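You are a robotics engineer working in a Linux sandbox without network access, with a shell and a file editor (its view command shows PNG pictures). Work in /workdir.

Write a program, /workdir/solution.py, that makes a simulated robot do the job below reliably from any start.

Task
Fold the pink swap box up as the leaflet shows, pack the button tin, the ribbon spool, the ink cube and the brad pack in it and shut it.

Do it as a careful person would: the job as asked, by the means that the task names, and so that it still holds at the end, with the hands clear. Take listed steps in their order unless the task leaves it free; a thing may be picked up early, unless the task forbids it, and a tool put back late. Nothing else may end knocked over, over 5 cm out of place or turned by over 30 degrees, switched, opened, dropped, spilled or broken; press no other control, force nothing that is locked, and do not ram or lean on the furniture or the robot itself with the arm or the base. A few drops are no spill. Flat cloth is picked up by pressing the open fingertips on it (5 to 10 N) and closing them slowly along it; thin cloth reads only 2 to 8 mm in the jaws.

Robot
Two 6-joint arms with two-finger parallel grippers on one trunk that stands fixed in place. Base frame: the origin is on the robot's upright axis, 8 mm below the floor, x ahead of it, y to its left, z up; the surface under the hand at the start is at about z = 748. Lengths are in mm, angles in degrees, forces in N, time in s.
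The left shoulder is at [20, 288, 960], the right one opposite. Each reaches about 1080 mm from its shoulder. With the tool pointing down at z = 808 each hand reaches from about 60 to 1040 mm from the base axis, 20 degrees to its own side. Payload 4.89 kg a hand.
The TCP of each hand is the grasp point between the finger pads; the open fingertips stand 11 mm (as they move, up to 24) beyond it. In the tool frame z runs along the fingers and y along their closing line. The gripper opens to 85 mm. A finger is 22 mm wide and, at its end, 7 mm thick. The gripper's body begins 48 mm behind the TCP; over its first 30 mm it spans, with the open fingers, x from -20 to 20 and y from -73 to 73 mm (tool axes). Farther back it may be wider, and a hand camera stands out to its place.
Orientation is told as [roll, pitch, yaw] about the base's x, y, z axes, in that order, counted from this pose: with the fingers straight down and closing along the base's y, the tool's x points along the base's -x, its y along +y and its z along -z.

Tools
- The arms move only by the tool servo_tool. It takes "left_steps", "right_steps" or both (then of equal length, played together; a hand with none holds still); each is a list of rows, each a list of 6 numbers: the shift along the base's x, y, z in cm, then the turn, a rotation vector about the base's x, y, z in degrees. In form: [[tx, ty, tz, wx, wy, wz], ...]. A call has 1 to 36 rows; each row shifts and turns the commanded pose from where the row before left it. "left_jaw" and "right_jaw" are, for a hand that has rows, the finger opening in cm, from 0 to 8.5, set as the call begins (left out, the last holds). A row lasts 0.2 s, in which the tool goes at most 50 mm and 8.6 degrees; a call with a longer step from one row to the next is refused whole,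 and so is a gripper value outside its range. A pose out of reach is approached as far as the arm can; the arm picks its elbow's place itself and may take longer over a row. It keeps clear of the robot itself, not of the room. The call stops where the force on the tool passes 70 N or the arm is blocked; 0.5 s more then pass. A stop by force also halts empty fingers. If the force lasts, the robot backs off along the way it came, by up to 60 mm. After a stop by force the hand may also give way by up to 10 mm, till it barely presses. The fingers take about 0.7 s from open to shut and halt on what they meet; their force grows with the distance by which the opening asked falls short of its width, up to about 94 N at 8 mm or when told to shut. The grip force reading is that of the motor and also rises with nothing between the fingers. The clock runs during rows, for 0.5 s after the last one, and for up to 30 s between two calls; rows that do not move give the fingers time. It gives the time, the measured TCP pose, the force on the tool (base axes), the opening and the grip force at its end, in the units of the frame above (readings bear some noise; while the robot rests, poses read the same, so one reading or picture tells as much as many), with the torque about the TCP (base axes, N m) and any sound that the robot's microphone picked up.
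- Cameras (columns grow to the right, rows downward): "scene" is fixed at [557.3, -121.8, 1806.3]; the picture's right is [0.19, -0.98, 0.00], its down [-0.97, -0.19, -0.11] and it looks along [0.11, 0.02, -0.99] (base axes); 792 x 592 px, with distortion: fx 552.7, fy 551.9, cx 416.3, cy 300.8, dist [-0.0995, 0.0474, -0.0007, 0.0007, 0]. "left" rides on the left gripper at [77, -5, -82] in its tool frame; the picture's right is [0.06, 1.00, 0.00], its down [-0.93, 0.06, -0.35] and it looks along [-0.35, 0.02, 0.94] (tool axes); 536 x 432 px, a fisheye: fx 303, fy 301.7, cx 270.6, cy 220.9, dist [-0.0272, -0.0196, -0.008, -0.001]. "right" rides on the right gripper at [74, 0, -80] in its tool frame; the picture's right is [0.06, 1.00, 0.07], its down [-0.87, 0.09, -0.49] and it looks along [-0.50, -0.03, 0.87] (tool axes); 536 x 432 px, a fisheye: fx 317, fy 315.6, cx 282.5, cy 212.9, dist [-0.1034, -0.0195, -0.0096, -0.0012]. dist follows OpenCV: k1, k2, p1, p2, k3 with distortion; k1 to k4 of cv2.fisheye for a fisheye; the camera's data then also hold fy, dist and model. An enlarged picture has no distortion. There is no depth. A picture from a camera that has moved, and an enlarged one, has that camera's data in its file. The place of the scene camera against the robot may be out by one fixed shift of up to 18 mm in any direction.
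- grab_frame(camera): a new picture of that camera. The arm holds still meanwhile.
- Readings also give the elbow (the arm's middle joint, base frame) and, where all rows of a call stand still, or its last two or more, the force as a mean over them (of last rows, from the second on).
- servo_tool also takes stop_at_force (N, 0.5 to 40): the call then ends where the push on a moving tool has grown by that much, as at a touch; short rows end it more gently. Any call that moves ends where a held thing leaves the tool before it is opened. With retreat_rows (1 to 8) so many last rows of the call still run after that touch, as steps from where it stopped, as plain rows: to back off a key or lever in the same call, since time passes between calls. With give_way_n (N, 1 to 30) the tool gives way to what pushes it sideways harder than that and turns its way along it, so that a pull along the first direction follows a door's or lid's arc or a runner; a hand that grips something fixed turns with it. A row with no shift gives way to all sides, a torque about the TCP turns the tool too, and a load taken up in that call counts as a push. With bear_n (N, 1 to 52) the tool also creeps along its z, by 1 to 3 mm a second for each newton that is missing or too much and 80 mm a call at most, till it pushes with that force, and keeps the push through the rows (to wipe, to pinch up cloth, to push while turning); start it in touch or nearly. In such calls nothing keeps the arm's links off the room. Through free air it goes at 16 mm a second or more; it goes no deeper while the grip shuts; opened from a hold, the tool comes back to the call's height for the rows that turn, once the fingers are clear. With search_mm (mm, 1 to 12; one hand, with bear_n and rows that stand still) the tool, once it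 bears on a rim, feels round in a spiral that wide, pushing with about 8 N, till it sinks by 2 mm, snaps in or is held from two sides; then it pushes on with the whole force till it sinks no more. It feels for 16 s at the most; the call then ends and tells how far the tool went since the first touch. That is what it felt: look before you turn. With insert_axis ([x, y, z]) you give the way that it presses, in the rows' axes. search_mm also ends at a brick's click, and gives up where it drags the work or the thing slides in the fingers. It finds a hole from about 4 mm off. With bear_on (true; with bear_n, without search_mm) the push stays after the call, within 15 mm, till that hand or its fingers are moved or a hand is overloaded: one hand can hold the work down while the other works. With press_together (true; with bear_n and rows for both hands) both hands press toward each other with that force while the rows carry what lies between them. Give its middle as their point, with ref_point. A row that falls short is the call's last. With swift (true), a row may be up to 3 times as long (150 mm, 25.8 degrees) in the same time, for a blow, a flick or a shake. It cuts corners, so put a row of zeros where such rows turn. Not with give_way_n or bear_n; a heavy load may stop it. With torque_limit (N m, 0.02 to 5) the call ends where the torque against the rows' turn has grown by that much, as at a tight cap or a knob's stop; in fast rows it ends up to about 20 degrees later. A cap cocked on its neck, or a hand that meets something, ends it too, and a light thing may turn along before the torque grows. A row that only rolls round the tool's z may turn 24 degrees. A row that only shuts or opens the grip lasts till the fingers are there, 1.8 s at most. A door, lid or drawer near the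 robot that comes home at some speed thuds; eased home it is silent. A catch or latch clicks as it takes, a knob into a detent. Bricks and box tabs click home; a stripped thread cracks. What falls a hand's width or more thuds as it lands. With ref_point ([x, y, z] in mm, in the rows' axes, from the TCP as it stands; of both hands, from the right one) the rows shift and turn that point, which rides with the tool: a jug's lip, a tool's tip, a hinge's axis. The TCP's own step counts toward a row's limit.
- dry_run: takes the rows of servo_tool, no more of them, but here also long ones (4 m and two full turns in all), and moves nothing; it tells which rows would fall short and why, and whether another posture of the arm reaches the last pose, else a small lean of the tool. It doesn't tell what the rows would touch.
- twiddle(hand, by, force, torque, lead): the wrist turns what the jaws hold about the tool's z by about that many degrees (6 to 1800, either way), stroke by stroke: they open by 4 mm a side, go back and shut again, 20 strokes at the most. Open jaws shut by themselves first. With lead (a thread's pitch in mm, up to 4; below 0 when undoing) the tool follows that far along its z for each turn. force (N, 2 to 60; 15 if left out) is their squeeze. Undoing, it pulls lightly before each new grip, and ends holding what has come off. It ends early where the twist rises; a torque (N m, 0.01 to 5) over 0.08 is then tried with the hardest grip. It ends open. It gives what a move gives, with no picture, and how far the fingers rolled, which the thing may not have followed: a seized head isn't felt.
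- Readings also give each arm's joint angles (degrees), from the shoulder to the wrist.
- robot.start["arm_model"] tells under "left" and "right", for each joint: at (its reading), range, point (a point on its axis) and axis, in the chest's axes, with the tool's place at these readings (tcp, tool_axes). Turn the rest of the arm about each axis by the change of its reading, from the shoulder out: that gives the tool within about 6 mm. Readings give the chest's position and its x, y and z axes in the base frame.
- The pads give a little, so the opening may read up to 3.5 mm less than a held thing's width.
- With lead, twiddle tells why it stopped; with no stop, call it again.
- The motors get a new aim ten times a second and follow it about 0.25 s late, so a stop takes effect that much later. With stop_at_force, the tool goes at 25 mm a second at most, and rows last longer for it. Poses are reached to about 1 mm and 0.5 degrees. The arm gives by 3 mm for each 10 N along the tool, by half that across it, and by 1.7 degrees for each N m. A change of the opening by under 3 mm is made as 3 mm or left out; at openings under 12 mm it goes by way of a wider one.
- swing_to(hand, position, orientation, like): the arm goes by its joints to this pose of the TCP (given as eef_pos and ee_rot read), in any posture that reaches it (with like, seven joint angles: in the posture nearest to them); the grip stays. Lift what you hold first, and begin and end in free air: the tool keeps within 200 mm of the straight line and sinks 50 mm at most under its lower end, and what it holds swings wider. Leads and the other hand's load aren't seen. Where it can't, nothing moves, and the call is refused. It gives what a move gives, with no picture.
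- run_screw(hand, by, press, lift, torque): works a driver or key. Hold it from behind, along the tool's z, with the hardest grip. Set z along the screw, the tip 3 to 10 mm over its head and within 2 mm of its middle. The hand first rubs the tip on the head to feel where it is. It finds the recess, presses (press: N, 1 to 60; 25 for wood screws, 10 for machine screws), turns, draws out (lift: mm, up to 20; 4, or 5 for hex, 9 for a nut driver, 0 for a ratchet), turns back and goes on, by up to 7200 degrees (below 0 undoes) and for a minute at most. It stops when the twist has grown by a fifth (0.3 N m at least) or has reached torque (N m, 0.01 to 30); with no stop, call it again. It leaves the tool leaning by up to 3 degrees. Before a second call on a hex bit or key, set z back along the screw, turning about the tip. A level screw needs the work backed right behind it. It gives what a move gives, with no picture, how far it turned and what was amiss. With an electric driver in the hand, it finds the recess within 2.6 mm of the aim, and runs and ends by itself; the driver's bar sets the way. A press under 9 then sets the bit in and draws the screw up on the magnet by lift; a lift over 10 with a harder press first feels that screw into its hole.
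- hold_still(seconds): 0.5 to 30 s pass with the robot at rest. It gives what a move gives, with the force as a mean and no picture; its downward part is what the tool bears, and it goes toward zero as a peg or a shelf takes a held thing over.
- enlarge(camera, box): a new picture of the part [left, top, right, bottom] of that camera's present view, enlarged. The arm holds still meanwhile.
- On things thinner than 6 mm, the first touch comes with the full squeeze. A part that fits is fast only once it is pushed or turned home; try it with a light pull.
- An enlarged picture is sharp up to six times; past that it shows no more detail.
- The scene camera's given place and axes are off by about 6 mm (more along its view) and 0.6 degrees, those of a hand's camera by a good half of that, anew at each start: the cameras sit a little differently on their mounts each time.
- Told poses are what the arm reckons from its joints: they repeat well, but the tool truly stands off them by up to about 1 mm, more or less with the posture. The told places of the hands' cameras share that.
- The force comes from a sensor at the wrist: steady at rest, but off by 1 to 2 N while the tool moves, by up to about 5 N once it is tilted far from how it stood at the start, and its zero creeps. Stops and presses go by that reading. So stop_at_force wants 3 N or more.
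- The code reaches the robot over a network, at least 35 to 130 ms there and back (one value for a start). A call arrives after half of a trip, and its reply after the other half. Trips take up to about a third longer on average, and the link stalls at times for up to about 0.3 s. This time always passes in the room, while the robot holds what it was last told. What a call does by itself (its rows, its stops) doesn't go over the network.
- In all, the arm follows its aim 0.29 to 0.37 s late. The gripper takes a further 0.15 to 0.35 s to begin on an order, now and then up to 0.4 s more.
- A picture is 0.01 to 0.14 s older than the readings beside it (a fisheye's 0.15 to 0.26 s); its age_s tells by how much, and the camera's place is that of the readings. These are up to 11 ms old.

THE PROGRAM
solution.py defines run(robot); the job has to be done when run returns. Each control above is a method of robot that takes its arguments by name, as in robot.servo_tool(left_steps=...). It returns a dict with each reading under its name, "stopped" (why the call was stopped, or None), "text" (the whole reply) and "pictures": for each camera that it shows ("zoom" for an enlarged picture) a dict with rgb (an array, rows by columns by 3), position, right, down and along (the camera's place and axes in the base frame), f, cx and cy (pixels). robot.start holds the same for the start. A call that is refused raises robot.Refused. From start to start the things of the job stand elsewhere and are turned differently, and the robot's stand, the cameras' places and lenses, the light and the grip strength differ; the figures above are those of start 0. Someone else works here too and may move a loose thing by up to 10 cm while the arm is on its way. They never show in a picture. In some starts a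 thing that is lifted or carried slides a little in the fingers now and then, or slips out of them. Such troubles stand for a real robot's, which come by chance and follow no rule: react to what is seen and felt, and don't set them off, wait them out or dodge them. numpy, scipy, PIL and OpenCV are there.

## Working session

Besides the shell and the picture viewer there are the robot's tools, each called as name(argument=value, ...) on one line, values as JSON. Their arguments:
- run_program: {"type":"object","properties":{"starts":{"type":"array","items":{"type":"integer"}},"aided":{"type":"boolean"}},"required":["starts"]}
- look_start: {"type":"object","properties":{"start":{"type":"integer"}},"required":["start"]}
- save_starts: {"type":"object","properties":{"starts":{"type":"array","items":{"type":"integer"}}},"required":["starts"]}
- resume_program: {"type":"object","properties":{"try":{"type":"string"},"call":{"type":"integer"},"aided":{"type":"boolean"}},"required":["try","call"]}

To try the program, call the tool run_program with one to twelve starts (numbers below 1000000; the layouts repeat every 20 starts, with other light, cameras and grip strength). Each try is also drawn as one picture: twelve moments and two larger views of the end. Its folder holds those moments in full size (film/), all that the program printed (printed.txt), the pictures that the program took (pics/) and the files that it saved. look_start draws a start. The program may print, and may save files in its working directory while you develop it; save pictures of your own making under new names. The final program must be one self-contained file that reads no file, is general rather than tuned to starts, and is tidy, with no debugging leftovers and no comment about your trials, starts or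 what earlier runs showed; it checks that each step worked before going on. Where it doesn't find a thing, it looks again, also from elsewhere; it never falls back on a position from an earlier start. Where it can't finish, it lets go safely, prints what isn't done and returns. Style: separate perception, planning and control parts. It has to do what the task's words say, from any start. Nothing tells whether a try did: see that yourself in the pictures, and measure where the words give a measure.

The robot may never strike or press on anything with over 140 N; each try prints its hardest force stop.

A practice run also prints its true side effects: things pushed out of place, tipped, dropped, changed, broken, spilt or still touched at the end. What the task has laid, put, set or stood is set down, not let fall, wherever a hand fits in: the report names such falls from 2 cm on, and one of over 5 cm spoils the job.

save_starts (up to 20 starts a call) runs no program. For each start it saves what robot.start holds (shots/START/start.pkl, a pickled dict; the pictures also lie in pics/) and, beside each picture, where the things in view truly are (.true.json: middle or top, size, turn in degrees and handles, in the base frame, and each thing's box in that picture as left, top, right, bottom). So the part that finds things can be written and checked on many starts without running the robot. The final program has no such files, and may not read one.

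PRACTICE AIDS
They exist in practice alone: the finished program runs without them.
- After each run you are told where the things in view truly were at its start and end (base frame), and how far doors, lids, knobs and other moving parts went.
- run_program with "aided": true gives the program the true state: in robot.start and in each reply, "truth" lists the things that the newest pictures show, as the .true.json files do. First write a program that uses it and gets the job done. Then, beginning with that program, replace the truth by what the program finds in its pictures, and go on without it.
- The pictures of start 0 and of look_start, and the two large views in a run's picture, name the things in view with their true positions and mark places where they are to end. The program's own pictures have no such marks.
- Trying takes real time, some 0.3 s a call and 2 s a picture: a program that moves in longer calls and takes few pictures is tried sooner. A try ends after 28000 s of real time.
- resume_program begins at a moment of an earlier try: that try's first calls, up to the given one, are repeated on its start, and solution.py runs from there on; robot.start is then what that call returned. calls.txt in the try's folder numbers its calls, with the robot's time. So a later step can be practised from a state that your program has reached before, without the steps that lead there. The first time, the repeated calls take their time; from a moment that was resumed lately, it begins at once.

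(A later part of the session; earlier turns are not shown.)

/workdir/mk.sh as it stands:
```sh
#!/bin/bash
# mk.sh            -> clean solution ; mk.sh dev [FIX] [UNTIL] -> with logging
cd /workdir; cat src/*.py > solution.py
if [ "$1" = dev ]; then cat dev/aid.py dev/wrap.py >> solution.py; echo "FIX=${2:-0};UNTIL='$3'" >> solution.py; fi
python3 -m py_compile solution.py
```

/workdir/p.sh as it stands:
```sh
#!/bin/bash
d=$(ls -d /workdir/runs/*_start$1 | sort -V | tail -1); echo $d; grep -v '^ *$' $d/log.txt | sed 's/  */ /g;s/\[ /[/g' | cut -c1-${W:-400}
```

```bash
cd /workdir && W=420 ./p.sh 442; ./mk.sh
```

```text
/workdir/runs/122_start442
# pack button tin t=523 c0 I1 but [3.2 -0.2] lower False 0.1mm g47.5/3N g47.5/17N g47.5/17N gl 1.3 0.79 g47.5/18N lower True 1.6mm r:leave [1 0 0] I2 but [-1.4 0.1]
# pack ribbon spool t=564 c28 BLOCKED the ribbon spool is no longer where it was
 L3 0.87 fw=90 wt=90 iw=90 bw=18 l=17 f=61 ls=90 rs=90 lfe=90 rfe=90 lbe=90 rbe=89 lw=96 rw=96
# pack ribbon spool 1 t=575 c38 I4 rib [1.2 -0.2] BLOCKED the ribbon spool is no longer where it was
 L5 0.86 bw=21 l=13 f=63
# pack ribbon spool 2 t=587 c50 I6 rib [1.2 -0.2] lower False 0.0mm g40.5/2N g40.5/17N g40.5/17N gl 0.8 0.82 g40.5/17N lower True 9.0mm r:leave [1 1 0] I7 rib [2. -0.6]
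# pack brad pack t=641 c88 BLOCKED the brad pack is no longer where it was
 L8 0.86 
# pack brad pack 1 t=652 c98 I9 bra [0.8 -0.9 0.2] BLOCKED the brad pack is no longer where it was
 L10 0.88 bw=19 l=16
# pack brad pack 2 t=664 c110 I11 bra [1. -0.8 -0.2] lower False 0.0mm g34.0/3N g34.0/12N g34.0/12N gl 0.7 0.87 g34.0/12N lower True 4.6mm r:leave [0 0 0] I12 bra [3. 0.6 -0.3]
```

```bash
cd /workdir && ./mk.sh && awk 'length>110' solution.py; grep -c "pickle\|truth" solution.py; cp solution.py dev/solution_123.py; cp -r src dev/src_123
```

```text
0
```

run_program(starts=[450,451,452,453,454,455,456,457,458,459])

```text
start 450: the program ran to its end; ended at 841 s after 464 calls; force stops 0; side effects: none; picture: runs/123_start450/film.png
truly, at the start (base frame, mm): pink swap box middle [596.0, -17.0, 732.0], turned -74.0 degrees; button tin middle [644.0, -278.0, 745.0], turned 26.0 degrees; pink swap box inside top [598.0, -17.0, 733.0], turned -74.0 degrees; ribbon spool middle [657.0, -419.0, 746.0], turned -134.0 degrees; ink cube middle [597.0, -359.0, 745.0], turned 159.0 degrees; brad pack middle [688.0, -353.0, 745.0], turned -136.0 degrees; pink swap box left side middle [564.0, 95.0, 732.0], turned to 0.0 degrees (shut 90.0, open 0.0); pink swap box left front ear middle [461.0, 65.0, 732.0], turned to -0.0 degrees (shut 90.0, open 0.0); pink swap box left back ear middle [666.0, 124.0, 732.0], turned to 0.0 degrees (shut 90.0, open 0.0); pink swap box front wall middle [493.0, -47.0, 732.0], turned to -0.0 degrees (shut 90.0, open 0.0); pink swap box back wall middle [699.0, 12.0, 732.0], turned to -0.0 degrees (shut 90.0, open 0.0); pink swap box wall top middle [466.0, -54.0, 732.0], turned to -0.0 degrees (shut 90.0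, open 0.0); supplies board middle [644.0, -362.0, 733.0], turned -135.0 degrees; pink swap box inner wall middle [439.0, -62.0, 732.0], turned to -0.0 degrees (shut 90.0, open 0.0); pink swap box right front ear middle [524.0, -159.0, 732.0], turned to -0.0 degrees (shut 90.0, open 0.0); pink swap box left lid wing middle [770.0, 143.0, 732.0], turned to 0.0 degrees (shut 90.0, open 0.0)
truly, at the end (base frame, mm): pink swap box middle [537.0, -18.0, 732.0], turned -119.0 degrees; button tin middle [530.0, 22.0, 742.0], turned -3.0 degrees; pink swap box inside top [539.0, -19.0, 733.0], turned -119.0 degrees; ribbon spool middle [586.0, -10.0, 744.0], turned 163.0 degrees; ink cube middle [495.0, -37.0, 743.0], turned 150.0 degrees; brad pack middle [553.0, -69.0, 743.0], turned 151.0 degrees; pink swap box wall top middle [469.0, 20.0, 782.0], turned to 92.3 degrees (shut 90.0, open 0.0); pink swap box right side middle [493.0, -97.0, 757.0], turned to 91.4 degrees (shut 90.0, open 0.0); pink swap box right lid wing middle [501.0, -94.0, 759.0], turned to 98.4 degrees (shut 90.0, open 0.0); pink swap box front wall middle [466.0, 22.0, 757.0], turned to 89.4 degrees (shut 90.0, open 0.0); pink swap box inner wall middle [472.0, 19.0, 757.0], turned to 86.8 degrees (shut 90.0, open 0.0); pink swap box lid flap middle [476.0, 16.0, 755.0], turned to 84.9 degrees (shut 90.0, open 0.0); pink swap box right back ear middle [575.0, -111.0, 756.0], turned to 89.5 degrees (shut 90.0, open 0.0); pink swap box lid middle [544.0, -21.0, 779.0], turned to 94.8 degrees (shut 90.0, open 0.0); pink swap box left side middle [582.0, 62.0, 757.0], turned to 90.8 degrees (shut 90.0, open 0.0); pink swap box left lid wing middle [583.0, 54.0, 759.0], turned to 95.7 degrees (shut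 90.0, open 0.0)
truly, parts that move: pink swap box left side turns from 90 (shut) to 0 (open) degrees: 0 at the start, 0 to 159.8 on the way, 90.8 at the end; pink swap box left front ear turns from 90 (shut) to 0 (open) degrees: -0 at the start, -75.2 to 148.7 on the way, 89.6 at the end; pink swap box left back ear turns from 90 (shut) to 0 (open) degrees: 0 at the start, -75.1 to 150.3 on the way, 89.5 at the end; pink swap box front wall turns from 90 (shut) to 0 (open) degrees: -0 at the start, -0 to 90.5 on the way, 89.4 at the end; pink swap box back wall turns from 90 (shut) to 0 (open) degrees: -0 at the start, -0.1 to 90.5 on the way, 87.7 at the end; pink swap box wall top turns from 90 (shut) to 0 (open) degrees: -0 at the start, -0 to 98.9 on the way, 92.3 at the end; pink swap box inner wall turns from 90 (shut) to 0 (open) degrees: -0 at the start, -0 to 113.6 on the way, 86.8 at the end; pink swap box right front ear turns from 90 (shut) to 0 (open) degrees: -0 at the start, -73.6 to 148.7 on the way, 89.6 at the end
The box is folded, packed and shut.

start 451: the program ran to its end; ended at 761 s after 417 calls; force stops 0; side effects: none; picture: runs/123_start451/film.png
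truly, at the start (base frame, mm): pink swap box middle [519.0, -1.0, 741.0], turned -144.0 degrees; button tin middle [454.0, -421.0, 756.0], turned 32.0 degrees; pink swap box inside top [520.0, -3.0, 743.0], turned -144.0 degrees; ribbon spool middle [414.0, -314.0, 757.0], turned -10.0 degrees; ink cube middle [474.0, -344.0, 756.0], turned 52.0 degrees; brad pack middle [390.0, -367.0, 755.0], turned -16.0 degrees; supplies board middle [432.0, -366.0, 743.0], turned 52.0 degrees; pink swap box back wall middle [581.0, -88.0, 741.0], turned to -0.0 degrees (shut 90.0, open 0.0); pink swap box left side middle [614.0, 67.0, 741.0], turned to 0.0 degrees (shut 90.0, open 0.0); pink swap box left back ear middle [675.0, -20.0, 741.0], turned to 0.0 degrees (shut 90.0, open 0.0); pink swap box right side middle [424.0, -69.0, 741.0], turned to 0.0 degrees (shut 90.0, open 0.0); pink swap box front wall middle [457.0, 86.0, 741.0], turned to -0.0 degrees (shut 90.0, open 0.0); pink swap box right back ear middle [486.0, -155.0, 741.0], turned to 0.0 degrees (shut 90.0, open 0.0); pink swap box left front ear middle [551.0, 154.0, 741.0], turned to -0.0 degrees (shut 90.0, open 0.0); pink swap box lid middle [640.0, -171.0, 741.0], turned to 0.0 degrees (shut 90.0, open 0.0); pink swap box wall top middle [440.0, 109.0, 741.0], turned to -0.0 degrees (shut 90.0, open 0.0)
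truly, at the end (base frame, mm): pink swap box middle [529.0, -8.0, 741.0], turned -114.0 degrees; button tin middle [515.0, 29.0, 752.0], turned 37.0 degrees; pink swap box inside top [531.0, -9.0, 743.0], turned -114.0 degrees; ribbon spool middle [581.0, 2.0, 753.0], turned 27.0 degrees; ink cube middle [485.0, -27.0, 752.0], turned 65.0 degrees; brad pack middle [547.0, -55.0, 752.0], turned -25.0 degrees; pink swap box wall top middle [458.0, 25.0, 791.0], turned to 88.3 degrees (shut 90.0, open 0.0); pink swap box right lid wing middle [498.0, -88.0, 769.0], turned to 94.5 degrees (shut 90.0, open 0.0); pink swap box right side middle [492.0, -91.0, 766.0], turned to 91.3 degrees (shut 90.0, open 0.0); pink swap box front wall middle [455.0, 26.0, 766.0], turned to 89.4 degrees (shut 90.0, open 0.0); pink swap box inner wall middle [461.0, 23.0, 767.0], turned to 90.9 degrees (shut 90.0, open 0.0); pink swap box lid flap middle [466.0, 21.0, 765.0], turned to 85.3 degrees (shut 90.0, open 0.0); pink swap box left side middle [567.0, 75.0, 766.0], turned to 90.5 degrees (shut 90.0, open 0.0); pink swap box left lid wing middle [568.0, 67.0, 769.0], turned to 98.1 degrees (shut 90.0, open 0.0); pink swap box lid middle [536.0, -11.0, 789.0], turned to 94.4 degrees (shut 90.0, open 0.0); pink swap box right back ear middle [575.0, -98.0, 766.0], turned to 89.5 degrees (shut 90.0, open 0.0)
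truly, parts that move: pink swap box back wall turns from 90 (shut) to 0 (open) degrees: -0 at the start, -0.4 to 90.5 on the way, 87.6 at the end; pink swap box left side turns from 90 (shut) to 0 (open) degrees: 0 at the start, 0 to 158.7 on the way, 90.5 at the end; pink swap box left back ear turns from 90 (shut) to 0 (open) degrees: 0 at the start, -71.5 to 147.4 on the way, 89.5 at the end; pink swap box right side turns from 90 (shut) to 0 (open) degrees: 0 at the start, 0 to 159.6 on the way, 91.3 at the end; pink swap box front wall turns from 90 (shut) to 0 (open) degrees: -0 at the start, -0 to 90.5 on the way, 89.4 at the end; pink swap box right back ear turns from 90 (shut) to 0 (open) degrees: 0 at the start, -74.4 to 152.7 on the way, 89.5 at the end; pink swap box left front ear turns from 90 (shut) to 0 (open) degrees: -0 at the start, -71.5 to 150.9 on the way, 89.6 at the end; pink swap box lid turns from 90 (shut) to 0 (open) degrees: 0 at the start, 0 to 94.4 on the way, 94.4 at the end
The box is folded, packed and shut.

start 452: the program ran to its end; ended at 813 s after 444 calls; force stops 0; side effects: none; picture: runs/123_start452/film.png
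truly, at the start (base frame, mm): pink swap box middle [610.0, -37.0, 743.0], turned -87.0 degrees; button tin middle [682.0, -399.0, 756.0], turned -26.0 degrees; pink swap box inside top [612.0, -37.0, 744.0], turned -87.0 degrees; ribbon spool middle [803.0, -363.0, 757.0], turned 121.0 degrees; ink cube middle [704.0, -343.0, 757.0], turned -49.0 degrees; brad pack middle [735.0, -432.0, 756.0], turned -123.0 degrees; pink swap box left side middle [604.0, 80.0, 743.0], turned to 0.0 degrees (shut 90.0, open 0.0); pink swap box left front ear middle [496.0, 73.0, 743.0], turned to -0.0 degrees (shut 90.0, open 0.0); pink swap box front wall middle [504.0, -43.0, 743.0], turned to -0.0 degrees (shut 90.0, open 0.0); pink swap box wall top middle [475.0, -44.0, 743.0], turned to -0.0 degrees (shut 90.0, open 0.0); pink swap box inner wall middle [448.0, -46.0, 743.0], turned to -0.0 degrees (shut 90.0, open 0.0); pink swap box left back ear middle [710.0, 86.0, 743.0], turned to 0.0 degrees (shut 90.0, open 0.0); pink swap box back wall middle [717.0, -31.0, 743.0], turned to -0.0 degrees (shut 90.0, open 0.0); pink swap box right side middle [617.0, -153.0, 743.0], turned to 0.0 degrees (shut 90.0, open 0.0); pink swap box right front ear middle [510.0, -159.0, 743.0], turned to -0.0 degrees (shut 90.0, open 0.0); supplies board middle [744.0, -390.0, 744.0], turned 147.0 degrees
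truly, at the end (base frame, mm): pink swap box middle [583.0, -111.0, 743.0], turned 154.0 degrees; button tin middle [621.0, -100.0, 753.0], turned -53.0 degrees; pink swap box inside top [582.0, -112.0, 744.0], turned 154.0 degrees; ribbon spool middle [593.0, -158.0, 755.0], turned 125.0 degrees; ink cube middle [561.0, -74.0, 754.0], turned -26.0 degrees; brad pack middle [532.0, -131.0, 753.0], turned -116.0 degrees; pink swap box right back ear middle [492.0, -154.0, 768.0], turned to 89.5 degrees (shut 90.0, open 0.0); pink swap box back wall middle [547.0, -185.0, 768.0], turned to 87.6 degrees (shut 90.0, open 0.0); pink swap box wall top middle [617.0, -40.0, 793.0], turned to 92.5 degrees (shut 90.0, open 0.0); pink swap box right side middle [501.0, -71.0, 768.0], turned to 90.1 degrees (shut 90.0, open 0.0); pink swap box right lid wing middle [505.0, -78.0, 771.0], turned to 96.7 degrees (shut 90.0, open 0.0); pink swap box lid middle [580.0, -117.0, 790.0], turned to 94.5 degrees (shut 90.0, open 0.0); pink swap box front wall middle [619.0, -37.0, 768.0], turned to 89.4 degrees (shut 90.0, open 0.0); pink swap box inner wall middle [616.0, -44.0, 768.0], turned to 86.7 degrees (shut 90.0, open 0.0); pink swap box left back ear middle [606.0, -209.0, 768.0], turned to 89.5 degrees (shut 90.0, open 0.0); pink swap box lid flap middle [614.0, -48.0, 766.0], turned to 85.2 degrees (shut 90.0, open 0.0)
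truly, parts that move: pink swap box left side turns from 90 (shut) to 0 (open) degrees: 0 at the start, 0 to 159.2 on the way, 90.4 at the end; pink swap box left front ear turns from 90 (shut) to 0 (open) degrees: -0 at the start, -73.1 to 149.1 on the way, 89.6 at the end; pink swap box front wall turns from 90 (shut) to 0 (open) degrees: -0 at the start, -0 to 90.5 on the way, 89.4 at the end; pink swap box wall top turns from 90 (shut) to 0 (open) degrees: -0 at the start, -0.7 to 98.4 on the way, 92.5 at the end; pink swap box inner wall turns from 90 (shut) to 0 (open) degrees: -0 at the start, -1.2 to 119.8 on the way, 86.7 at the end; pink swap box left back ear turns from 90 (shut) to 0 (open) degrees: 0 at the start, -73.1 to 151.8 on the way, 89.5 at the end; pink swap box back wall turns from 90 (shut) to 0 (open) degrees: -0 at the start, -0.2 to 90.4 on the way, 87.6 at the end; pink swap box right side turns from 90 (shut) to 0 (open) degrees: 0 at the start, 0 to 159.2 on the way, 90.1 at the end
The box is folded, packed and shut.

start 453: the program ran to its end; ended at 885 s after 520 calls; force stops 0; side effects: none; picture: runs/123_start453/film.png
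truly, at the start (base frame, mm): pink swap box middle [486.0, 154.0, 751.0], turned -81.0 degrees; button tin middle [634.0, -194.0, 765.0], turned 137.0 degrees; pink swap box inside top [488.0, 154.0, 753.0], turned -81.0 degrees; ribbon spool middle [616.0, -89.0, 766.0], turned 23.0 degrees; ink cube middle [666.0, -134.0, 765.0], turned 141.0 degrees; brad pack middle [576.0, -155.0, 765.0], turned -14.0 degrees; pink swap box back wall middle [592.0, 170.0, 751.0], turned to -0.0 degrees (shut 90.0, open 0.0); supplies board middle [628.0, -142.0, 753.0], turned 38.0 degrees; pink swap box left side middle [468.0, 269.0, 751.0], turned to 0.0 degrees (shut 90.0, open 0.0); pink swap box left back ear middle [573.0, 285.0, 751.0], turned to 0.0 degrees (shut 90.0, open 0.0); pink swap box right side middle [504.0, 39.0, 751.0], turned to 0.0 degrees (shut 90.0, open 0.0); pink swap box right back ear middle [609.0, 55.0, 751.0], turned to 0.0 degrees (shut 90.0, open 0.0); pink swap box front wall middle [381.0, 137.0, 751.0], turned to -0.0 degrees (shut 90.0, open 0.0); pink swap box lid middle [692.0, 186.0, 751.0], turned to 0.0 degrees (shut 90.0, open 0.0); pink swap box left front ear middle [362.0, 252.0, 751.0], turned to -0.0 degrees (shut 90.0, open 0.0); pink swap box left lid wing middle [679.0, 292.0, 751.0], turned to 0.0 degrees (shut 90.0, open 0.0)
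truly, at the end (base frame, mm): pink swap box middle [517.0, 129.0, 751.0], turned -66.0 degrees; button tin middle [483.0, 146.0, 762.0], turned 160.0 degrees; pink swap box inside top [519.0, 130.0, 753.0], turned -66.0 degrees; ribbon spool middle [538.0, 173.0, 763.0], turned 17.0 degrees; ink cube middle [505.0, 85.0, 762.0], turned 114.0 degrees; brad pack middle [566.0, 111.0, 762.0], turned 24.0 degrees; pink swap box wall top middle [445.0, 98.0, 801.0], turned to 93.5 degrees (shut 90.0, open 0.0); pink swap box right front ear middle [470.0, 41.0, 776.0], turned to 89.6 degrees (shut 90.0, open 0.0); pink swap box left side middle [481.0, 213.0, 776.0], turned to 90.0 degrees (shut 90.0, open 0.0); pink swap box left lid wing middle [487.0, 210.0, 779.0], turned to 92.9 degrees (shut 90.0, open 0.0); pink swap box front wall middle [442.0, 96.0, 776.0], turned to 89.5 degrees (shut 90.0, open 0.0); pink swap box inner wall middle [449.0, 99.0, 776.0], turned to 85.7 degrees (shut 90.0, open 0.0); pink swap box lid flap middle [453.0, 101.0, 775.0], turned to 85.4 degrees (shut 90.0, open 0.0); pink swap box right side middle [554.0, 45.0, 776.0], turned to 90.3 degrees (shut 90.0, open 0.0); pink swap box right lid wing middle [556.0, 52.0, 779.0], turned to 93.7 degrees (shut 90.0, open 0.0); pink swap box lid middle [524.0, 132.0, 798.0], turned to 94.3 degrees (shut 90.0, open 0.0)
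truly, parts that move: pink swap box back wall turns from 90 (shut) to 0 (open) degrees: -0 at the start, -0.2 to 90.5 on the way, 87.6 at the end; pink swap box left side turns from 90 (shut) to 0 (open) degrees: 0 at the start, 0 to 159.4 on the way, 90 at the end; pink swap box left back ear turns from 90 (shut) to 0 (open) degrees: 0 at the start, -73.6 to 150.7 on the way, 89.5 at the end; pink swap box right side turns from 90 (shut) to 0 (open) degrees: 0 at the start, 0 to 159 on the way, 90.3 at the end; pink swap box right back ear turns from 90 (shut) to 0 (open) degrees: 0 at the start, -72.4 to 151.4 on the way, 89.5 at the end; pink swap box front wall turns from 90 (shut) to 0 (open) degrees: -0 at the start, -0 to 90.5 on the way, 89.5 at the end; pink swap box lid turns from 90 (shut) to 0 (open) degrees: 0 at the start, 0 to 94.3 on the way, 94.3 at the end; pink swap box left front ear turns from 90 (shut) to 0 (open) degrees: -0 at the start, -73.6 to 150.9 on the way, 89.6 at the end
The box is folded, packed and shut.

start 454: the program ran to its end; ended at 772 s after 458 calls; force stops 0; side effects: none; picture: runs/123_start454/film.png
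truly, at the start (base frame, mm): pink swap box middle [503.0, -179.0, 750.0], turned -55.0 degrees; button tin middle [374.0, -430.0, 765.0], turned 73.0 degrees; pink swap box inside top [505.0, -178.0, 752.0], turned -55.0 degrees; ribbon spool middle [415.0, -574.0, 765.0], turned -76.0 degrees; ink cube middle [342.0, -563.0, 765.0], turned 160.0 degrees; brad pack middle [440.0, -466.0, 764.0], turned 127.0 degrees; pink swap box back wall middle [591.0, -119.0, 750.0], turned to -0.0 degrees (shut 90.0, open 0.0); pink swap box left back ear middle [525.0, -23.0, 750.0], turned to 0.0 degrees (shut 90.0, open 0.0); supplies board middle [405.0, -509.0, 752.0], turned -108.0 degrees; pink swap box left side middle [437.0, -83.0, 750.0], turned to 0.0 degrees (shut 90.0, open 0.0); pink swap box left lid wing middle [617.0, 28.0, 750.0], turned to 0.0 degrees (shut 90.0, open 0.0); pink swap box lid middle [675.0, -61.0, 750.0], turned to 0.0 degrees (shut 90.0, open 0.0); pink swap box right front ear middle [481.0, -336.0, 750.0], turned to -0.0 degrees (shut 90.0, open 0.0); pink swap box right back ear middle [657.0, -215.0, 750.0], turned to 0.0 degrees (shut 90.0, open 0.0); pink swap box inner wall middle [369.0, -272.0, 750.0], turned to -0.0 degrees (shut 90.0, open 0.0); pink swap box right lid wing middle [738.0, -147.0, 750.0], turned to 0.0 degrees (shut 90.0, open 0.0)
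truly, at the end (base frame, mm): pink swap box middle [552.0, -133.0, 750.0], turned -28.0 degrees; button tin middle [513.0, -145.0, 762.0], turned 16.0 degrees; pink swap box inside top [553.0, -132.0, 752.0], turned -28.0 degrees; ribbon spool middle [543.0, -84.0, 762.0], turned -76.0 degrees; ink cube middle [569.0, -175.0, 762.0], turned -117.0 degrees; brad pack middle [603.0, -114.0, 761.0], turned 62.0 degrees; pink swap box wall top middle [516.0, -202.0, 800.0], turned to 89.6 degrees (shut 90.0, open 0.0); pink swap box left back ear middle [533.0, -34.0, 775.0], turned to 89.5 degrees (shut 90.0, open 0.0); pink swap box left front ear middle [461.0, -173.0, 775.0], turned to 89.6 degrees (shut 90.0, open 0.0); pink swap box front wall middle [514.0, -205.0, 776.0], turned to 89.4 degrees (shut 90.0, open 0.0); pink swap box inner wall middle [517.0, -199.0, 776.0], turned to 89.6 degrees (shut 90.0, open 0.0); pink swap box left lid wing middle [480.0, -89.0, 778.0], turned to 98.3 degrees (shut 90.0, open 0.0); pink swap box lid flap middle [519.0, -195.0, 774.0], turned to 85.1 degrees (shut 90.0, open 0.0); pink swap box left side middle [472.0, -90.0, 776.0], turned to 90.0 degrees (shut 90.0, open 0.0); pink swap box lid middle [556.0, -127.0, 797.0], turned to 94.6 degrees (shut 90.0, open 0.0); pink swap box back wall middle [591.0, -60.0, 776.0], turned to 87.7 degrees (shut 90.0, open 0.0)
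truly, parts that move: pink swap box back wall turns from 90 (shut) to 0 (open) degrees: -0 at the start, -0.3 to 90.5 on the way, 87.7 at the end; pink swap box left back ear turns from 90 (shut) to 0 (open) degrees: 0 at the start, -72.4 to 150.9 on the way, 89.5 at the end; pink swap box left side turns from 90 (shut) to 0 (open) degrees: 0 at the start, 0 to 159 on the way, 90 at the end; pink swap box left lid wing turns from 90 (shut) to 0 (open) degrees: 0 at the start, 0 to 168.6 on the way, 98.3 at the end; pink swap box lid turns from 90 (shut) to 0 (open) degrees: 0 at the start, -0.1 to 94.6 on the way, 94.6 at the end; pink swap box right front ear turns from 90 (shut) to 0 (open) degrees: -0 at the start, -73.8 to 149.6 on the way, 89.6 at the end; pink swap box right back ear turns from 90 (shut) to 0 (open) degrees: 0 at the start, -73.8 to 148.1 on the way, 89.5 at the end; pink swap box inner wall turns from 90 (shut) to 0 (open) degrees: -0 at the start, -0 to 111.8 on the way, 89.6 at the end
The box is folded, packed and shut.

start 455: the program ran to its end; ended at 835 s after 472 calls; force stops 0; side effects: none; picture: runs/123_start455/film.png
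truly, at the start (base frame, mm): pink swap box middle [671.0, 24.0, 739.0], turned 20.0 degrees; button tin middle [696.0, -286.0, 753.0], turned 78.0 degrees; pink swap box inside top [670.0, 26.0, 740.0], turned 20.0 degrees; ribbon spool middle [559.0, -368.0, 753.0], turned 149.0 degrees; ink cube middle [594.0, -253.0, 753.0], turned -5.0 degrees; brad pack middle [646.0, -361.0, 752.0], turned -37.0 degrees; pink swap box back wall middle [635.0, 125.0, 739.0], turned to -0.0 degrees (shut 90.0, open 0.0); pink swap box left back ear middle [526.0, 85.0, 739.0], turned to 0.0 degrees (shut 90.0, open 0.0); pink swap box left side middle [561.0, -15.0, 739.0], turned to 0.0 degrees (shut 90.0, open 0.0); pink swap box right back ear middle [745.0, 163.0, 739.0], turned to 0.0 degrees (shut 90.0, open 0.0); pink swap box right side middle [781.0, 63.0, 739.0], turned to 0.0 degrees (shut 90.0, open 0.0); pink swap box lid middle [601.0, 220.0, 739.0], turned to 0.0 degrees (shut 90.0, open 0.0); pink swap box front wall middle [707.0, -76.0, 739.0], turned to -0.0 degrees (shut 90.0, open 0.0); pink swap box left lid wing middle [500.0, 188.0, 739.0], turned to 0.0 degrees (shut 90.0, open 0.0); pink swap box wall top middle [716.0, -103.0, 739.0], turned to -0.0 degrees (shut 90.0, open 0.0); pink swap box left front ear middle [597.0, -116.0, 739.0], turned to -0.0 degrees (shut 90.0, open 0.0)
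truly, at the end (base frame, mm): pink swap box middle [673.0, 47.0, 739.0], turned -27.0 degrees; button tin middle [633.0, 36.0, 750.0], turned 81.0 degrees; pink swap box inside top [674.0, 49.0, 740.0], turned -27.0 degrees; ribbon spool middle [659.0, 96.0, 750.0], turned 152.0 degrees; ink cube middle [690.0, 5.0, 750.0], turned -27.0 degrees; brad pack middle [720.0, 67.0, 749.0], turned -117.0 degrees; pink swap box wall top middle [637.0, -22.0, 789.0], turned to 83.1 degrees (shut 90.0, open 0.0); pink swap box left lid wing middle [600.0, 91.0, 766.0], turned to 96.4 degrees (shut 90.0, open 0.0); pink swap box left side middle [592.0, 89.0, 764.0], turned to 91.4 degrees (shut 90.0, open 0.0); pink swap box front wall middle [635.0, -25.0, 764.0], turned to 89.5 degrees (shut 90.0, open 0.0); pink swap box left front ear middle [582.0, 6.0, 763.0], turned to 89.6 degrees (shut 90.0, open 0.0); pink swap box inner wall middle [638.0, -19.0, 765.0], turned to 96.1 degrees (shut 90.0, open 0.0); pink swap box left back ear middle [653.0, 146.0, 763.0], turned to 89.5 degrees (shut 90.0, open 0.0); pink swap box lid flap middle [640.0, -15.0, 762.0], turned to 85.2 degrees (shut 90.0, open 0.0); pink swap box lid middle [676.0, 54.0, 786.0], turned to 94.6 degrees (shut 90.0, open 0.0); pink swap box back wall middle [711.0, 121.0, 764.0], turned to 87.6 degrees (shut 90.0, open 0.0)
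truly, parts that move: pink swap box back wall turns from 90 (shut) to 0 (open) degrees: -0 at the start, -1.6 to 90.5 on the way, 87.6 at the end; pink swap box left back ear turns from 90 (shut) to 0 (open) degrees: 0 at the start, -75.8 to 151.2 on the way, 89.5 at the end; pink swap box left side turns from 90 (shut) to 0 (open) degrees: 0 at the start, 0 to 160 on the way, 91.4 at the end; pink swap box right back ear turns from 90 (shut) to 0 (open) degrees: 0 at the start, -72.3 to 146.4 on the way, 89.5 at the end; pink swap box right side turns from 90 (shut) to 0 (open) degrees: 0 at the start, 0 to 158.9 on the way, 91.2 at the end; pink swap box lid turns from 90 (shut) to 0 (open) degrees: 0 at the start, -0.1 to 94.6 on the way, 94.6 at the end; pink swap box front wall turns from 90 (shut) to 0 (open) degrees: -0 at the start, -0 to 90.5 on the way, 89.5 at the end; pink swap box left lid wing turns from 90 (shut) to 0 (open) degrees: 0 at the start, 0 to 165.3 on the way, 96.4 at the end
The box is folded, packed and shut.

start 456: the program ran to its end; ended at 755 s after 437 calls; force stops 0; side effects: none; picture: runs/123_start456/film.png
truly, at the start (base frame, mm): pink swap box middle [544.0, -21.0, 746.0], turned 28.0 degrees; button tin middle [603.0, -308.0, 760.0], turned 95.0 degrees; pink swap box inside top [544.0, -20.0, 747.0], turned 28.0 degrees; ribbon spool middle [573.0, -399.0, 760.0], turned 170.0 degrees; ink cube middle [519.0, -333.0, 759.0], turned 42.0 degrees; brad pack middle [638.0, -360.0, 758.0], turned -157.0 degrees; pink swap box right side middle [647.0, 34.0, 746.0], turned to -0.0 degrees (shut 90.0, open 0.0); pink swap box right back ear middle [596.0, 128.0, 746.0], turned to 0.0 degrees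 (shut 90.0, open 0.0); pink swap box right front ear middle [698.0, -60.0, 746.0], turned to -0.0 degrees (shut 90.0, open 0.0); supplies board middle [598.0, -340.0, 747.0], turned -145.0 degrees; pink swap box back wall middle [493.0, 73.0, 746.0], turned to -0.0 degrees (shut 90.0, open 0.0); pink swap box right lid wing middle [537.0, 215.0, 746.0], turned to 0.0 degrees (shut 90.0, open 0.0); pink swap box front wall middle [595.0, -115.0, 746.0], turned to -0.0 degrees (shut 90.0, open 0.0); pink swap box wall top middle [609.0, -140.0, 746.0], turned to -0.0 degrees (shut 90.0, open 0.0); pink swap box lid middle [445.0, 162.0, 746.0], turned to -0.0 degrees (shut 90.0, open 0.0); pink swap box inner wall middle [622.0, -165.0, 746.0], turned to 0.0 degrees (shut 90.0, open 0.0)
truly, at the end (base frame, mm): pink swap box middle [621.0, -18.0, 746.0], turned -32.0 degrees; button tin middle [581.0, -27.0, 757.0], turned 64.0 degrees; pink swap box inside top [622.0, -16.0, 747.0], turned -32.0 degrees; ribbon spool middle [616.0, 29.0, 758.0], turned 168.0 degrees; ink cube middle [636.0, -60.0, 756.0], turned 58.0 degrees; brad pack middle [671.0, -4.0, 756.0], turned -122.0 degrees; pink swap box wall top middle [580.0, -85.0, 796.0], turned to 93.5 degrees (shut 90.0, open 0.0); pink swap box left lid wing middle [551.0, 31.0, 773.0], turned to 95.4 degrees (shut 90.0, open 0.0); pink swap box front wall middle [578.0, -87.0, 771.0], turned to 89.4 degrees (shut 90.0, open 0.0); pink swap box left side middle [543.0, 30.0, 771.0], turned to 90.0 degrees (shut 90.0, open 0.0); pink swap box left back ear middle [609.0, 82.0, 771.0], turned to 89.5 degrees (shut 90.0, open 0.0); pink swap box left front ear middle [527.0, -52.0, 771.0], turned to 89.6 degrees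 (shut 90.0, open 0.0); pink swap box inner wall middle [582.0, -81.0, 771.0], turned to 85.6 degrees (shut 90.0, open 0.0); pink swap box lid flap middle [584.0, -77.0, 769.0], turned to 84.9 degrees (shut 90.0, open 0.0); pink swap box lid middle [625.0, -12.0, 793.0], turned to 94.8 degrees (shut 90.0, open 0.0); pink swap box back wall middle [665.0, 52.0, 771.0], turned to 87.7 degrees (shut 90.0, open 0.0)
truly, parts that move: pink swap box right side turns from 90 (shut) to 0 (open) degrees: -0 at the start, -0 to 159.2 on the way, 90 at the end; pink swap box right back ear turns from 90 (shut) to 0 (open) degrees: 0 at the start, -73.1 to 148.6 on the way, 89.5 at the end; pink swap box right front ear turns from 90 (shut) to 0 (open) degrees: -0 at the start, -73.1 to 147.6 on the way, 89.6 at the end; pink swap box back wall turns from 90 (shut) to 0 (open) degrees: -0 at the start, -1.4 to 90.5 on the way, 87.7 at the end; pink swap box right lid wing turns from 90 (shut) to 0 (open) degrees: 0 at the start, 0 to 163.4 on the way, 95.3 at the end; pink swap box front wall turns from 90 (shut) to 0 (open) degrees: -0 at the start, -0 to 90.5 on the way, 89.4 at the end; pink swap box wall top turns from 90 (shut) to 0 (open) degrees: -0 at the start, -0 to 98.2 on the way, 93.5 at the end; pink swap box lid turns from 90 (shut) to 0 (open) degrees: -0 at the start, -0 to 94.8 on the way, 94.8 at the end
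The box is folded, packed and shut.

start 457: the program ran to its end; ended at 767 s after 451 calls; force stops 0; side effects: none; picture: runs/123_start457/film.png
truly, at the start (base frame, mm): pink swap box middle [692.0, 353.0, 732.0], turned -30.0 degrees; button tin middle [935.0, 162.0, 746.0], turned 81.0 degrees; pink swap box inside top [693.0, 354.0, 733.0], turned -30.0 degrees; ribbon spool middle [813.0, 159.0, 746.0], turned -156.0 degrees; ink cube middle [865.0, 202.0, 745.0], turned -155.0 degrees; brad pack middle [885.0, 105.0, 745.0], turned 69.0 degrees; pink swap box left front ear middle [537.0, 318.0, 732.0], turned to -0.0 degrees (shut 90.0, open 0.0); pink swap box left side middle [591.0, 411.0, 732.0], turned to 0.0 degrees (shut 90.0, open 0.0); pink swap box inner wall middle [611.0, 211.0, 732.0], turned to -0.0 degrees (shut 90.0, open 0.0); pink swap box front wall middle [639.0, 260.0, 732.0], turned to -0.0 degrees (shut 90.0, open 0.0); pink swap box wall top middle [625.0, 236.0, 732.0], turned to -0.0 degrees (shut 90.0, open 0.0); pink swap box right front ear middle [739.0, 201.0, 732.0], turned to -0.0 degrees (shut 90.0, open 0.0); pink swap box left back ear middle [644.0, 503.0, 732.0], turned to 0.0 degrees (shut 90.0, open 0.0); supplies board middle [869.0, 146.0, 733.0], turned 148.0 degrees; pink swap box back wall middle [745.0, 445.0, 732.0], turned to -0.0 degrees (shut 90.0, open 0.0); pink swap box right side middle [793.0, 294.0, 732.0], turned to 0.0 degrees (shut 90.0, open 0.0)
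truly, at the end (base frame, mm): pink swap box middle [637.0, 307.0, 732.0], turned -32.0 degrees; button tin middle [600.0, 300.0, 743.0], turned 80.0 degrees; pink swap box inside top [638.0, 309.0, 733.0], turned -32.0 degrees; ribbon spool middle [627.0, 354.0, 743.0], turned -158.0 degrees; ink cube middle [650.0, 264.0, 742.0], turned -122.0 degrees; brad pack middle [685.0, 320.0, 743.0], turned 58.0 degrees; pink swap box wall top middle [596.0, 240.0, 782.0], turned to 91.7 degrees (shut 90.0, open 0.0); pink swap box left side middle [559.0, 355.0, 757.0], turned to 90.6 degrees (shut 90.0, open 0.0); pink swap box left lid wing middle [567.0, 356.0, 759.0], turned to 95.7 degrees (shut 90.0, open 0.0); pink swap box front wall middle [594.0, 238.0, 757.0], turned to 89.4 degrees (shut 90.0, open 0.0); pink swap box right front ear middle [649.0, 208.0, 757.0], turned to 89.6 degrees (shut 90.0, open 0.0); pink swap box inner wall middle [598.0, 244.0, 757.0], turned to 87.5 degrees (shut 90.0, open 0.0); pink swap box lid flap middle [600.0, 248.0, 755.0], turned to 85.2 degrees (shut 90.0, open 0.0); pink swap box left back ear middle [625.0, 407.0, 756.0], turned to 89.5 degrees (shut 90.0, open 0.0); pink swap box lid middle [641.0, 313.0, 779.0], turned to 94.5 degrees (shut 90.0, open 0.0); pink swap box right lid wing middle [713.0, 266.0, 759.0], turned to 93.1 degrees (shut 90.0, open 0.0)
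truly, parts that move: pink swap box left front ear turns from 90 (shut) to 0 (open) degrees: -0 at the start, -74.6 to 149.2 on the way, 89.6 at the end; pink swap box left side turns from 90 (shut) to 0 (open) degrees: 0 at the start, 0 to 159.6 on the way, 90.6 at the end; pink swap box inner wall turns from 90 (shut) to 0 (open) degrees: -0 at the start, -0.4 to 109.3 on the way, 87.5 at the end; pink swap box front wall turns from 90 (shut) to 0 (open) degrees: -0 at the start, -0 to 90.5 on the way, 89.4 at the end; pink swap box wall top turns from 90 (shut) to 0 (open) degrees: -0 at the start, -0 to 98.5 on the way, 91.7 at the end; pink swap box right front ear turns from 90 (shut) to 0 (open) degrees: -0 at the start, -71.5 to 146.4 on the way, 89.6 at the end; pink swap box left back ear turns from 90 (shut) to 0 (open) degrees: 0 at the start, -74.5 to 152.9 on the way, 89.5 at the end; pink swap box back wall turns from 90 (shut) to 0 (open) degrees: -0 at the start, -0.1 to 90.5 on the way, 87.6 at the end
The box is folded, packed and shut.

start 458: the program ran to its end; ended at 1035 s after 633 calls; force stops 0; side effects: none; picture: runs/123_start458/film.png
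truly, at the start (base frame, mm): pink swap box middle [780.0, 248.0, 733.0], turned 151.0 degrees; button tin middle [872.0, -94.0, 748.0], turned -65.0 degrees; pink swap box inside top [779.0, 246.0, 735.0], turned 151.0 degrees; ribbon spool middle [911.0, -198.0, 748.0], turned 164.0 degrees; ink cube middle [844.0, -146.0, 748.0], turned -33.0 degrees; brad pack middle [969.0, -108.0, 747.0], turned -52.0 degrees; pink swap box right back ear middle [626.0, 210.0, 733.0], turned to 0.0 degrees (shut 90.0, open 0.0); pink swap box right lid wing middle [585.0, 113.0, 733.0], turned to 0.0 degrees (shut 90.0, open 0.0); pink swap box right side middle [677.0, 304.0, 733.0], turned to 0.0 degrees (shut 90.0, open 0.0); pink swap box back wall middle [728.0, 154.0, 733.0], turned to -0.0 degrees (shut 90.0, open 0.0); pink swap box lid middle [679.0, 65.0, 733.0], turned to 0.0 degrees (shut 90.0, open 0.0); pink swap box right front ear middle [729.0, 398.0, 733.0], turned to -0.0 degrees (shut 90.0, open 0.0); pink swap box lid flap middle [633.0, -20.0, 733.0], turned to 0.0 degrees (shut 90.0, open 0.0); pink swap box front wall middle [831.0, 341.0, 733.0], turned to -0.0 degrees (shut 90.0, open 0.0); pink swap box left back ear middle [831.0, 98.0, 733.0], turned to 0.0 degrees (shut 90.0, open 0.0); pink swap box left lid wing middle [771.0, 11.0, 733.0], turned to 0.0 degrees (shut 90.0, open 0.0)
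truly, at the end (base frame, mm): pink swap box middle [708.0, 92.0, 733.0], turned 32.0 degrees; button tin middle [699.0, 57.0, 744.0], turned -32.0 degrees; pink swap box inside top [707.0, 93.0, 735.0], turned 32.0 degrees; ribbon spool middle [661.0, 107.0, 745.0], turned -163.0 degrees; ink cube middle [752.0, 89.0, 744.0], turned -56.0 degrees; brad pack middle [719.0, 141.0, 744.0], turned -58.0 degrees; pink swap box left side middle [631.0, 44.0, 759.0], turned to 91.2 degrees (shut 90.0, open 0.0); pink swap box left lid wing middle [633.0, 50.0, 761.0], turned to 93.5 degrees (shut 90.0, open 0.0); pink swap box left back ear middle [613.0, 125.0, 758.0], turned to 89.5 degrees (shut 90.0, open 0.0); pink swap box left front ear middle [697.0, -7.0, 758.0], turned to 89.6 degrees (shut 90.0, open 0.0); pink swap box back wall middle [664.0, 162.0, 759.0], turned to 87.7 degrees (shut 90.0, open 0.0); pink swap box wall top middle [750.0, 26.0, 783.0], turned to 92.6 degrees (shut 90.0, open 0.0); pink swap box lid middle [704.0, 98.0, 780.0], turned to 94.8 degrees (shut 90.0, open 0.0); pink swap box right back ear middle [719.0, 192.0, 758.0], turned to 89.5 degrees (shut 90.0, open 0.0); pink swap box inner wall middle [748.0, 29.0, 759.0], turned to 86.6 degrees (shut 90.0, open 0.0); pink swap box front wall middle [751.0, 23.0, 759.0], turned to 89.4 degrees (shut 90.0, open 0.0)
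truly, parts that move: pink swap box right back ear turns from 90 (shut) to 0 (open) degrees: 0 at the start, -72.8 to 150.5 on the way, 89.5 at the end; pink swap box right lid wing turns from 90 (shut) to 0 (open) degrees: 0 at the start, 0 to 160.3 on the way, 93.3 at the end; pink swap box right side turns from 90 (shut) to 0 (open) degrees: 0 at the start, 0 to 159.1 on the way, 91.5 at the end; pink swap box back wall turns from 90 (shut) to 0 (open) degrees: -0 at the start, -1.9 to 90.5 on the way, 87.7 at the end; pink swap box lid turns from 90 (shut) to 0 (open) degrees: 0 at the start, -0.6 to 94.8 on the way, 94.8 at the end; pink swap box right front ear turns from 90 (shut) to 0 (open) degrees: -0 at the start, -72.8 to 149.3 on the way, 89.6 at the end; pink swap box lid flap turns from 90 (shut) to 0 (open) degrees: 0 at the start, -3 to 115.6 on the way, 84.9 at the end; pink swap box front wall turns from 90 (shut) to 0 (open) degrees: -0 at the start, -0 to 90.5 on the way, 89.4 at the end
The box is folded, packed and shut.

start 459: the program ran to its end; ended at 770 s after 430 calls; force stops 0; side effects: none; picture: runs/123_start459/film.png
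truly, at the start (base frame, mm): pink swap box middle [649.0, -106.0, 739.0], turned -126.0 degrees; button tin middle [628.0, -378.0, 753.0], turned -168.0 degrees; pink swap box inside top [650.0, -107.0, 740.0], turned -126.0 degrees; ribbon spool middle [592.0, -507.0, 754.0], turned 149.0 degrees; ink cube middle [546.0, -399.0, 753.0], turned -147.0 degrees; brad pack middle [689.0, -419.0, 752.0], turned 103.0 degrees; pink swap box front wall middle [563.0, -43.0, 739.0], turned to -0.0 degrees (shut 90.0, open 0.0); pink swap box wall top middle [540.0, -27.0, 739.0], turned to -0.0 degrees (shut 90.0, open 0.0); pink swap box inner wall middle [517.0, -10.0, 739.0], turned to -0.0 degrees (shut 90.0, open 0.0); pink swap box right front ear middle [494.0, -137.0, 739.0], turned to -0.0 degrees (shut 90.0, open 0.0); pink swap box left front ear middle [630.0, 51.0, 739.0], turned to -0.0 degrees (shut 90.0, open 0.0); pink swap box right side middle [581.0, -201.0, 739.0], turned to 0.0 degrees (shut 90.0, open 0.0); pink swap box left side middle [717.0, -11.0, 739.0], turned to 0.0 degrees (shut 90.0, open 0.0); pink swap box back wall middle [736.0, -169.0, 739.0], turned to -0.0 degrees (shut 90.0, open 0.0); supplies board middle [624.0, -423.0, 740.0], turned -156.0 degrees; pink swap box right back ear middle [667.0, -263.0, 739.0], turned to 0.0 degrees (shut 90.0, open 0.0)
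truly, at the end (base frame, mm): pink swap box middle [609.0, -74.0, 739.0], turned -126.0 degrees; button tin middle [605.0, -33.0, 750.0], turned -174.0 degrees; pink swap box inside top [610.0, -75.0, 740.0], turned -126.0 degrees; ribbon spool middle [657.0, -71.0, 751.0], turned 143.0 degrees; ink cube middle [564.0, -85.0, 750.0], turned -126.0 degrees; brad pack middle [622.0, -128.0, 749.0], turned 144.0 degrees; pink swap box wall top middle [545.0, -28.0, 789.0], turned to 91.8 degrees (shut 90.0, open 0.0); pink swap box right side middle [556.0, -148.0, 764.0], turned to 91.4 degrees (shut 90.0, open 0.0); pink swap box right lid wing middle [563.0, -145.0, 766.0], turned to 97.4 degrees (shut 90.0, open 0.0); pink swap box front wall middle [542.0, -26.0, 764.0], turned to 89.4 degrees (shut 90.0, open 0.0); pink swap box inner wall middle [548.0, -30.0, 764.0], turned to 87.4 degrees (shut 90.0, open 0.0); pink swap box lid flap middle [552.0, -33.0, 762.0], turned to 85.0 degrees (shut 90.0, open 0.0); pink swap box lid middle [615.0, -78.0, 786.0], turned to 94.7 degrees (shut 90.0, open 0.0); pink swap box right back ear middle [636.0, -171.0, 763.0], turned to 89.5 degrees (shut 90.0, open 0.0); pink swap box left side middle [662.0, 0.0, 764.0], turned to 90.7 degrees (shut 90.0, open 0.0); pink swap box left lid wing middle [663.0, -7.0, 766.0], turned to 93.0 degrees (shut 90.0, open 0.0)
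truly, parts that move: pink swap box front wall turns from 90 (shut) to 0 (open) degrees: -0 at the start, -0 to 90.5 on the way, 89.4 at the end; pink swap box wall top turns from 90 (shut) to 0 (open) degrees: -0 at the start, -0 to 98.7 on the way, 91.8 at the end; pink swap box inner wall turns from 90 (shut) to 0 (open) degrees: -0 at the start, -0 to 116.7 on the way, 87.4 at the end; pink swap box right front ear turns from 90 (shut) to 0 (open) degrees: -0 at the start, -76.8 to 149.2 on the way, 89.6 at the end; pink swap box left front ear turns from 90 (shut) to 0 (open) degrees: -0 at the start, -73.3 to 149.5 on the way, 89.6 at the end; pink swap box right side turns from 90 (shut) to 0 (open) degrees: 0 at the start, 0 to 160.4 on the way, 91.4 at the end; pink swap box left side turns from 90 (shut) to 0 (open) degrees: 0 at the start, 0 to 159.3 on the way, 90.7 at the end; pink swap box back wall turns from 90 (shut) to 0 (open) degrees: -0 at the start, -0.6 to 90.5 on the way, 87.7 at the end
The box is folded, packed and shut.
```

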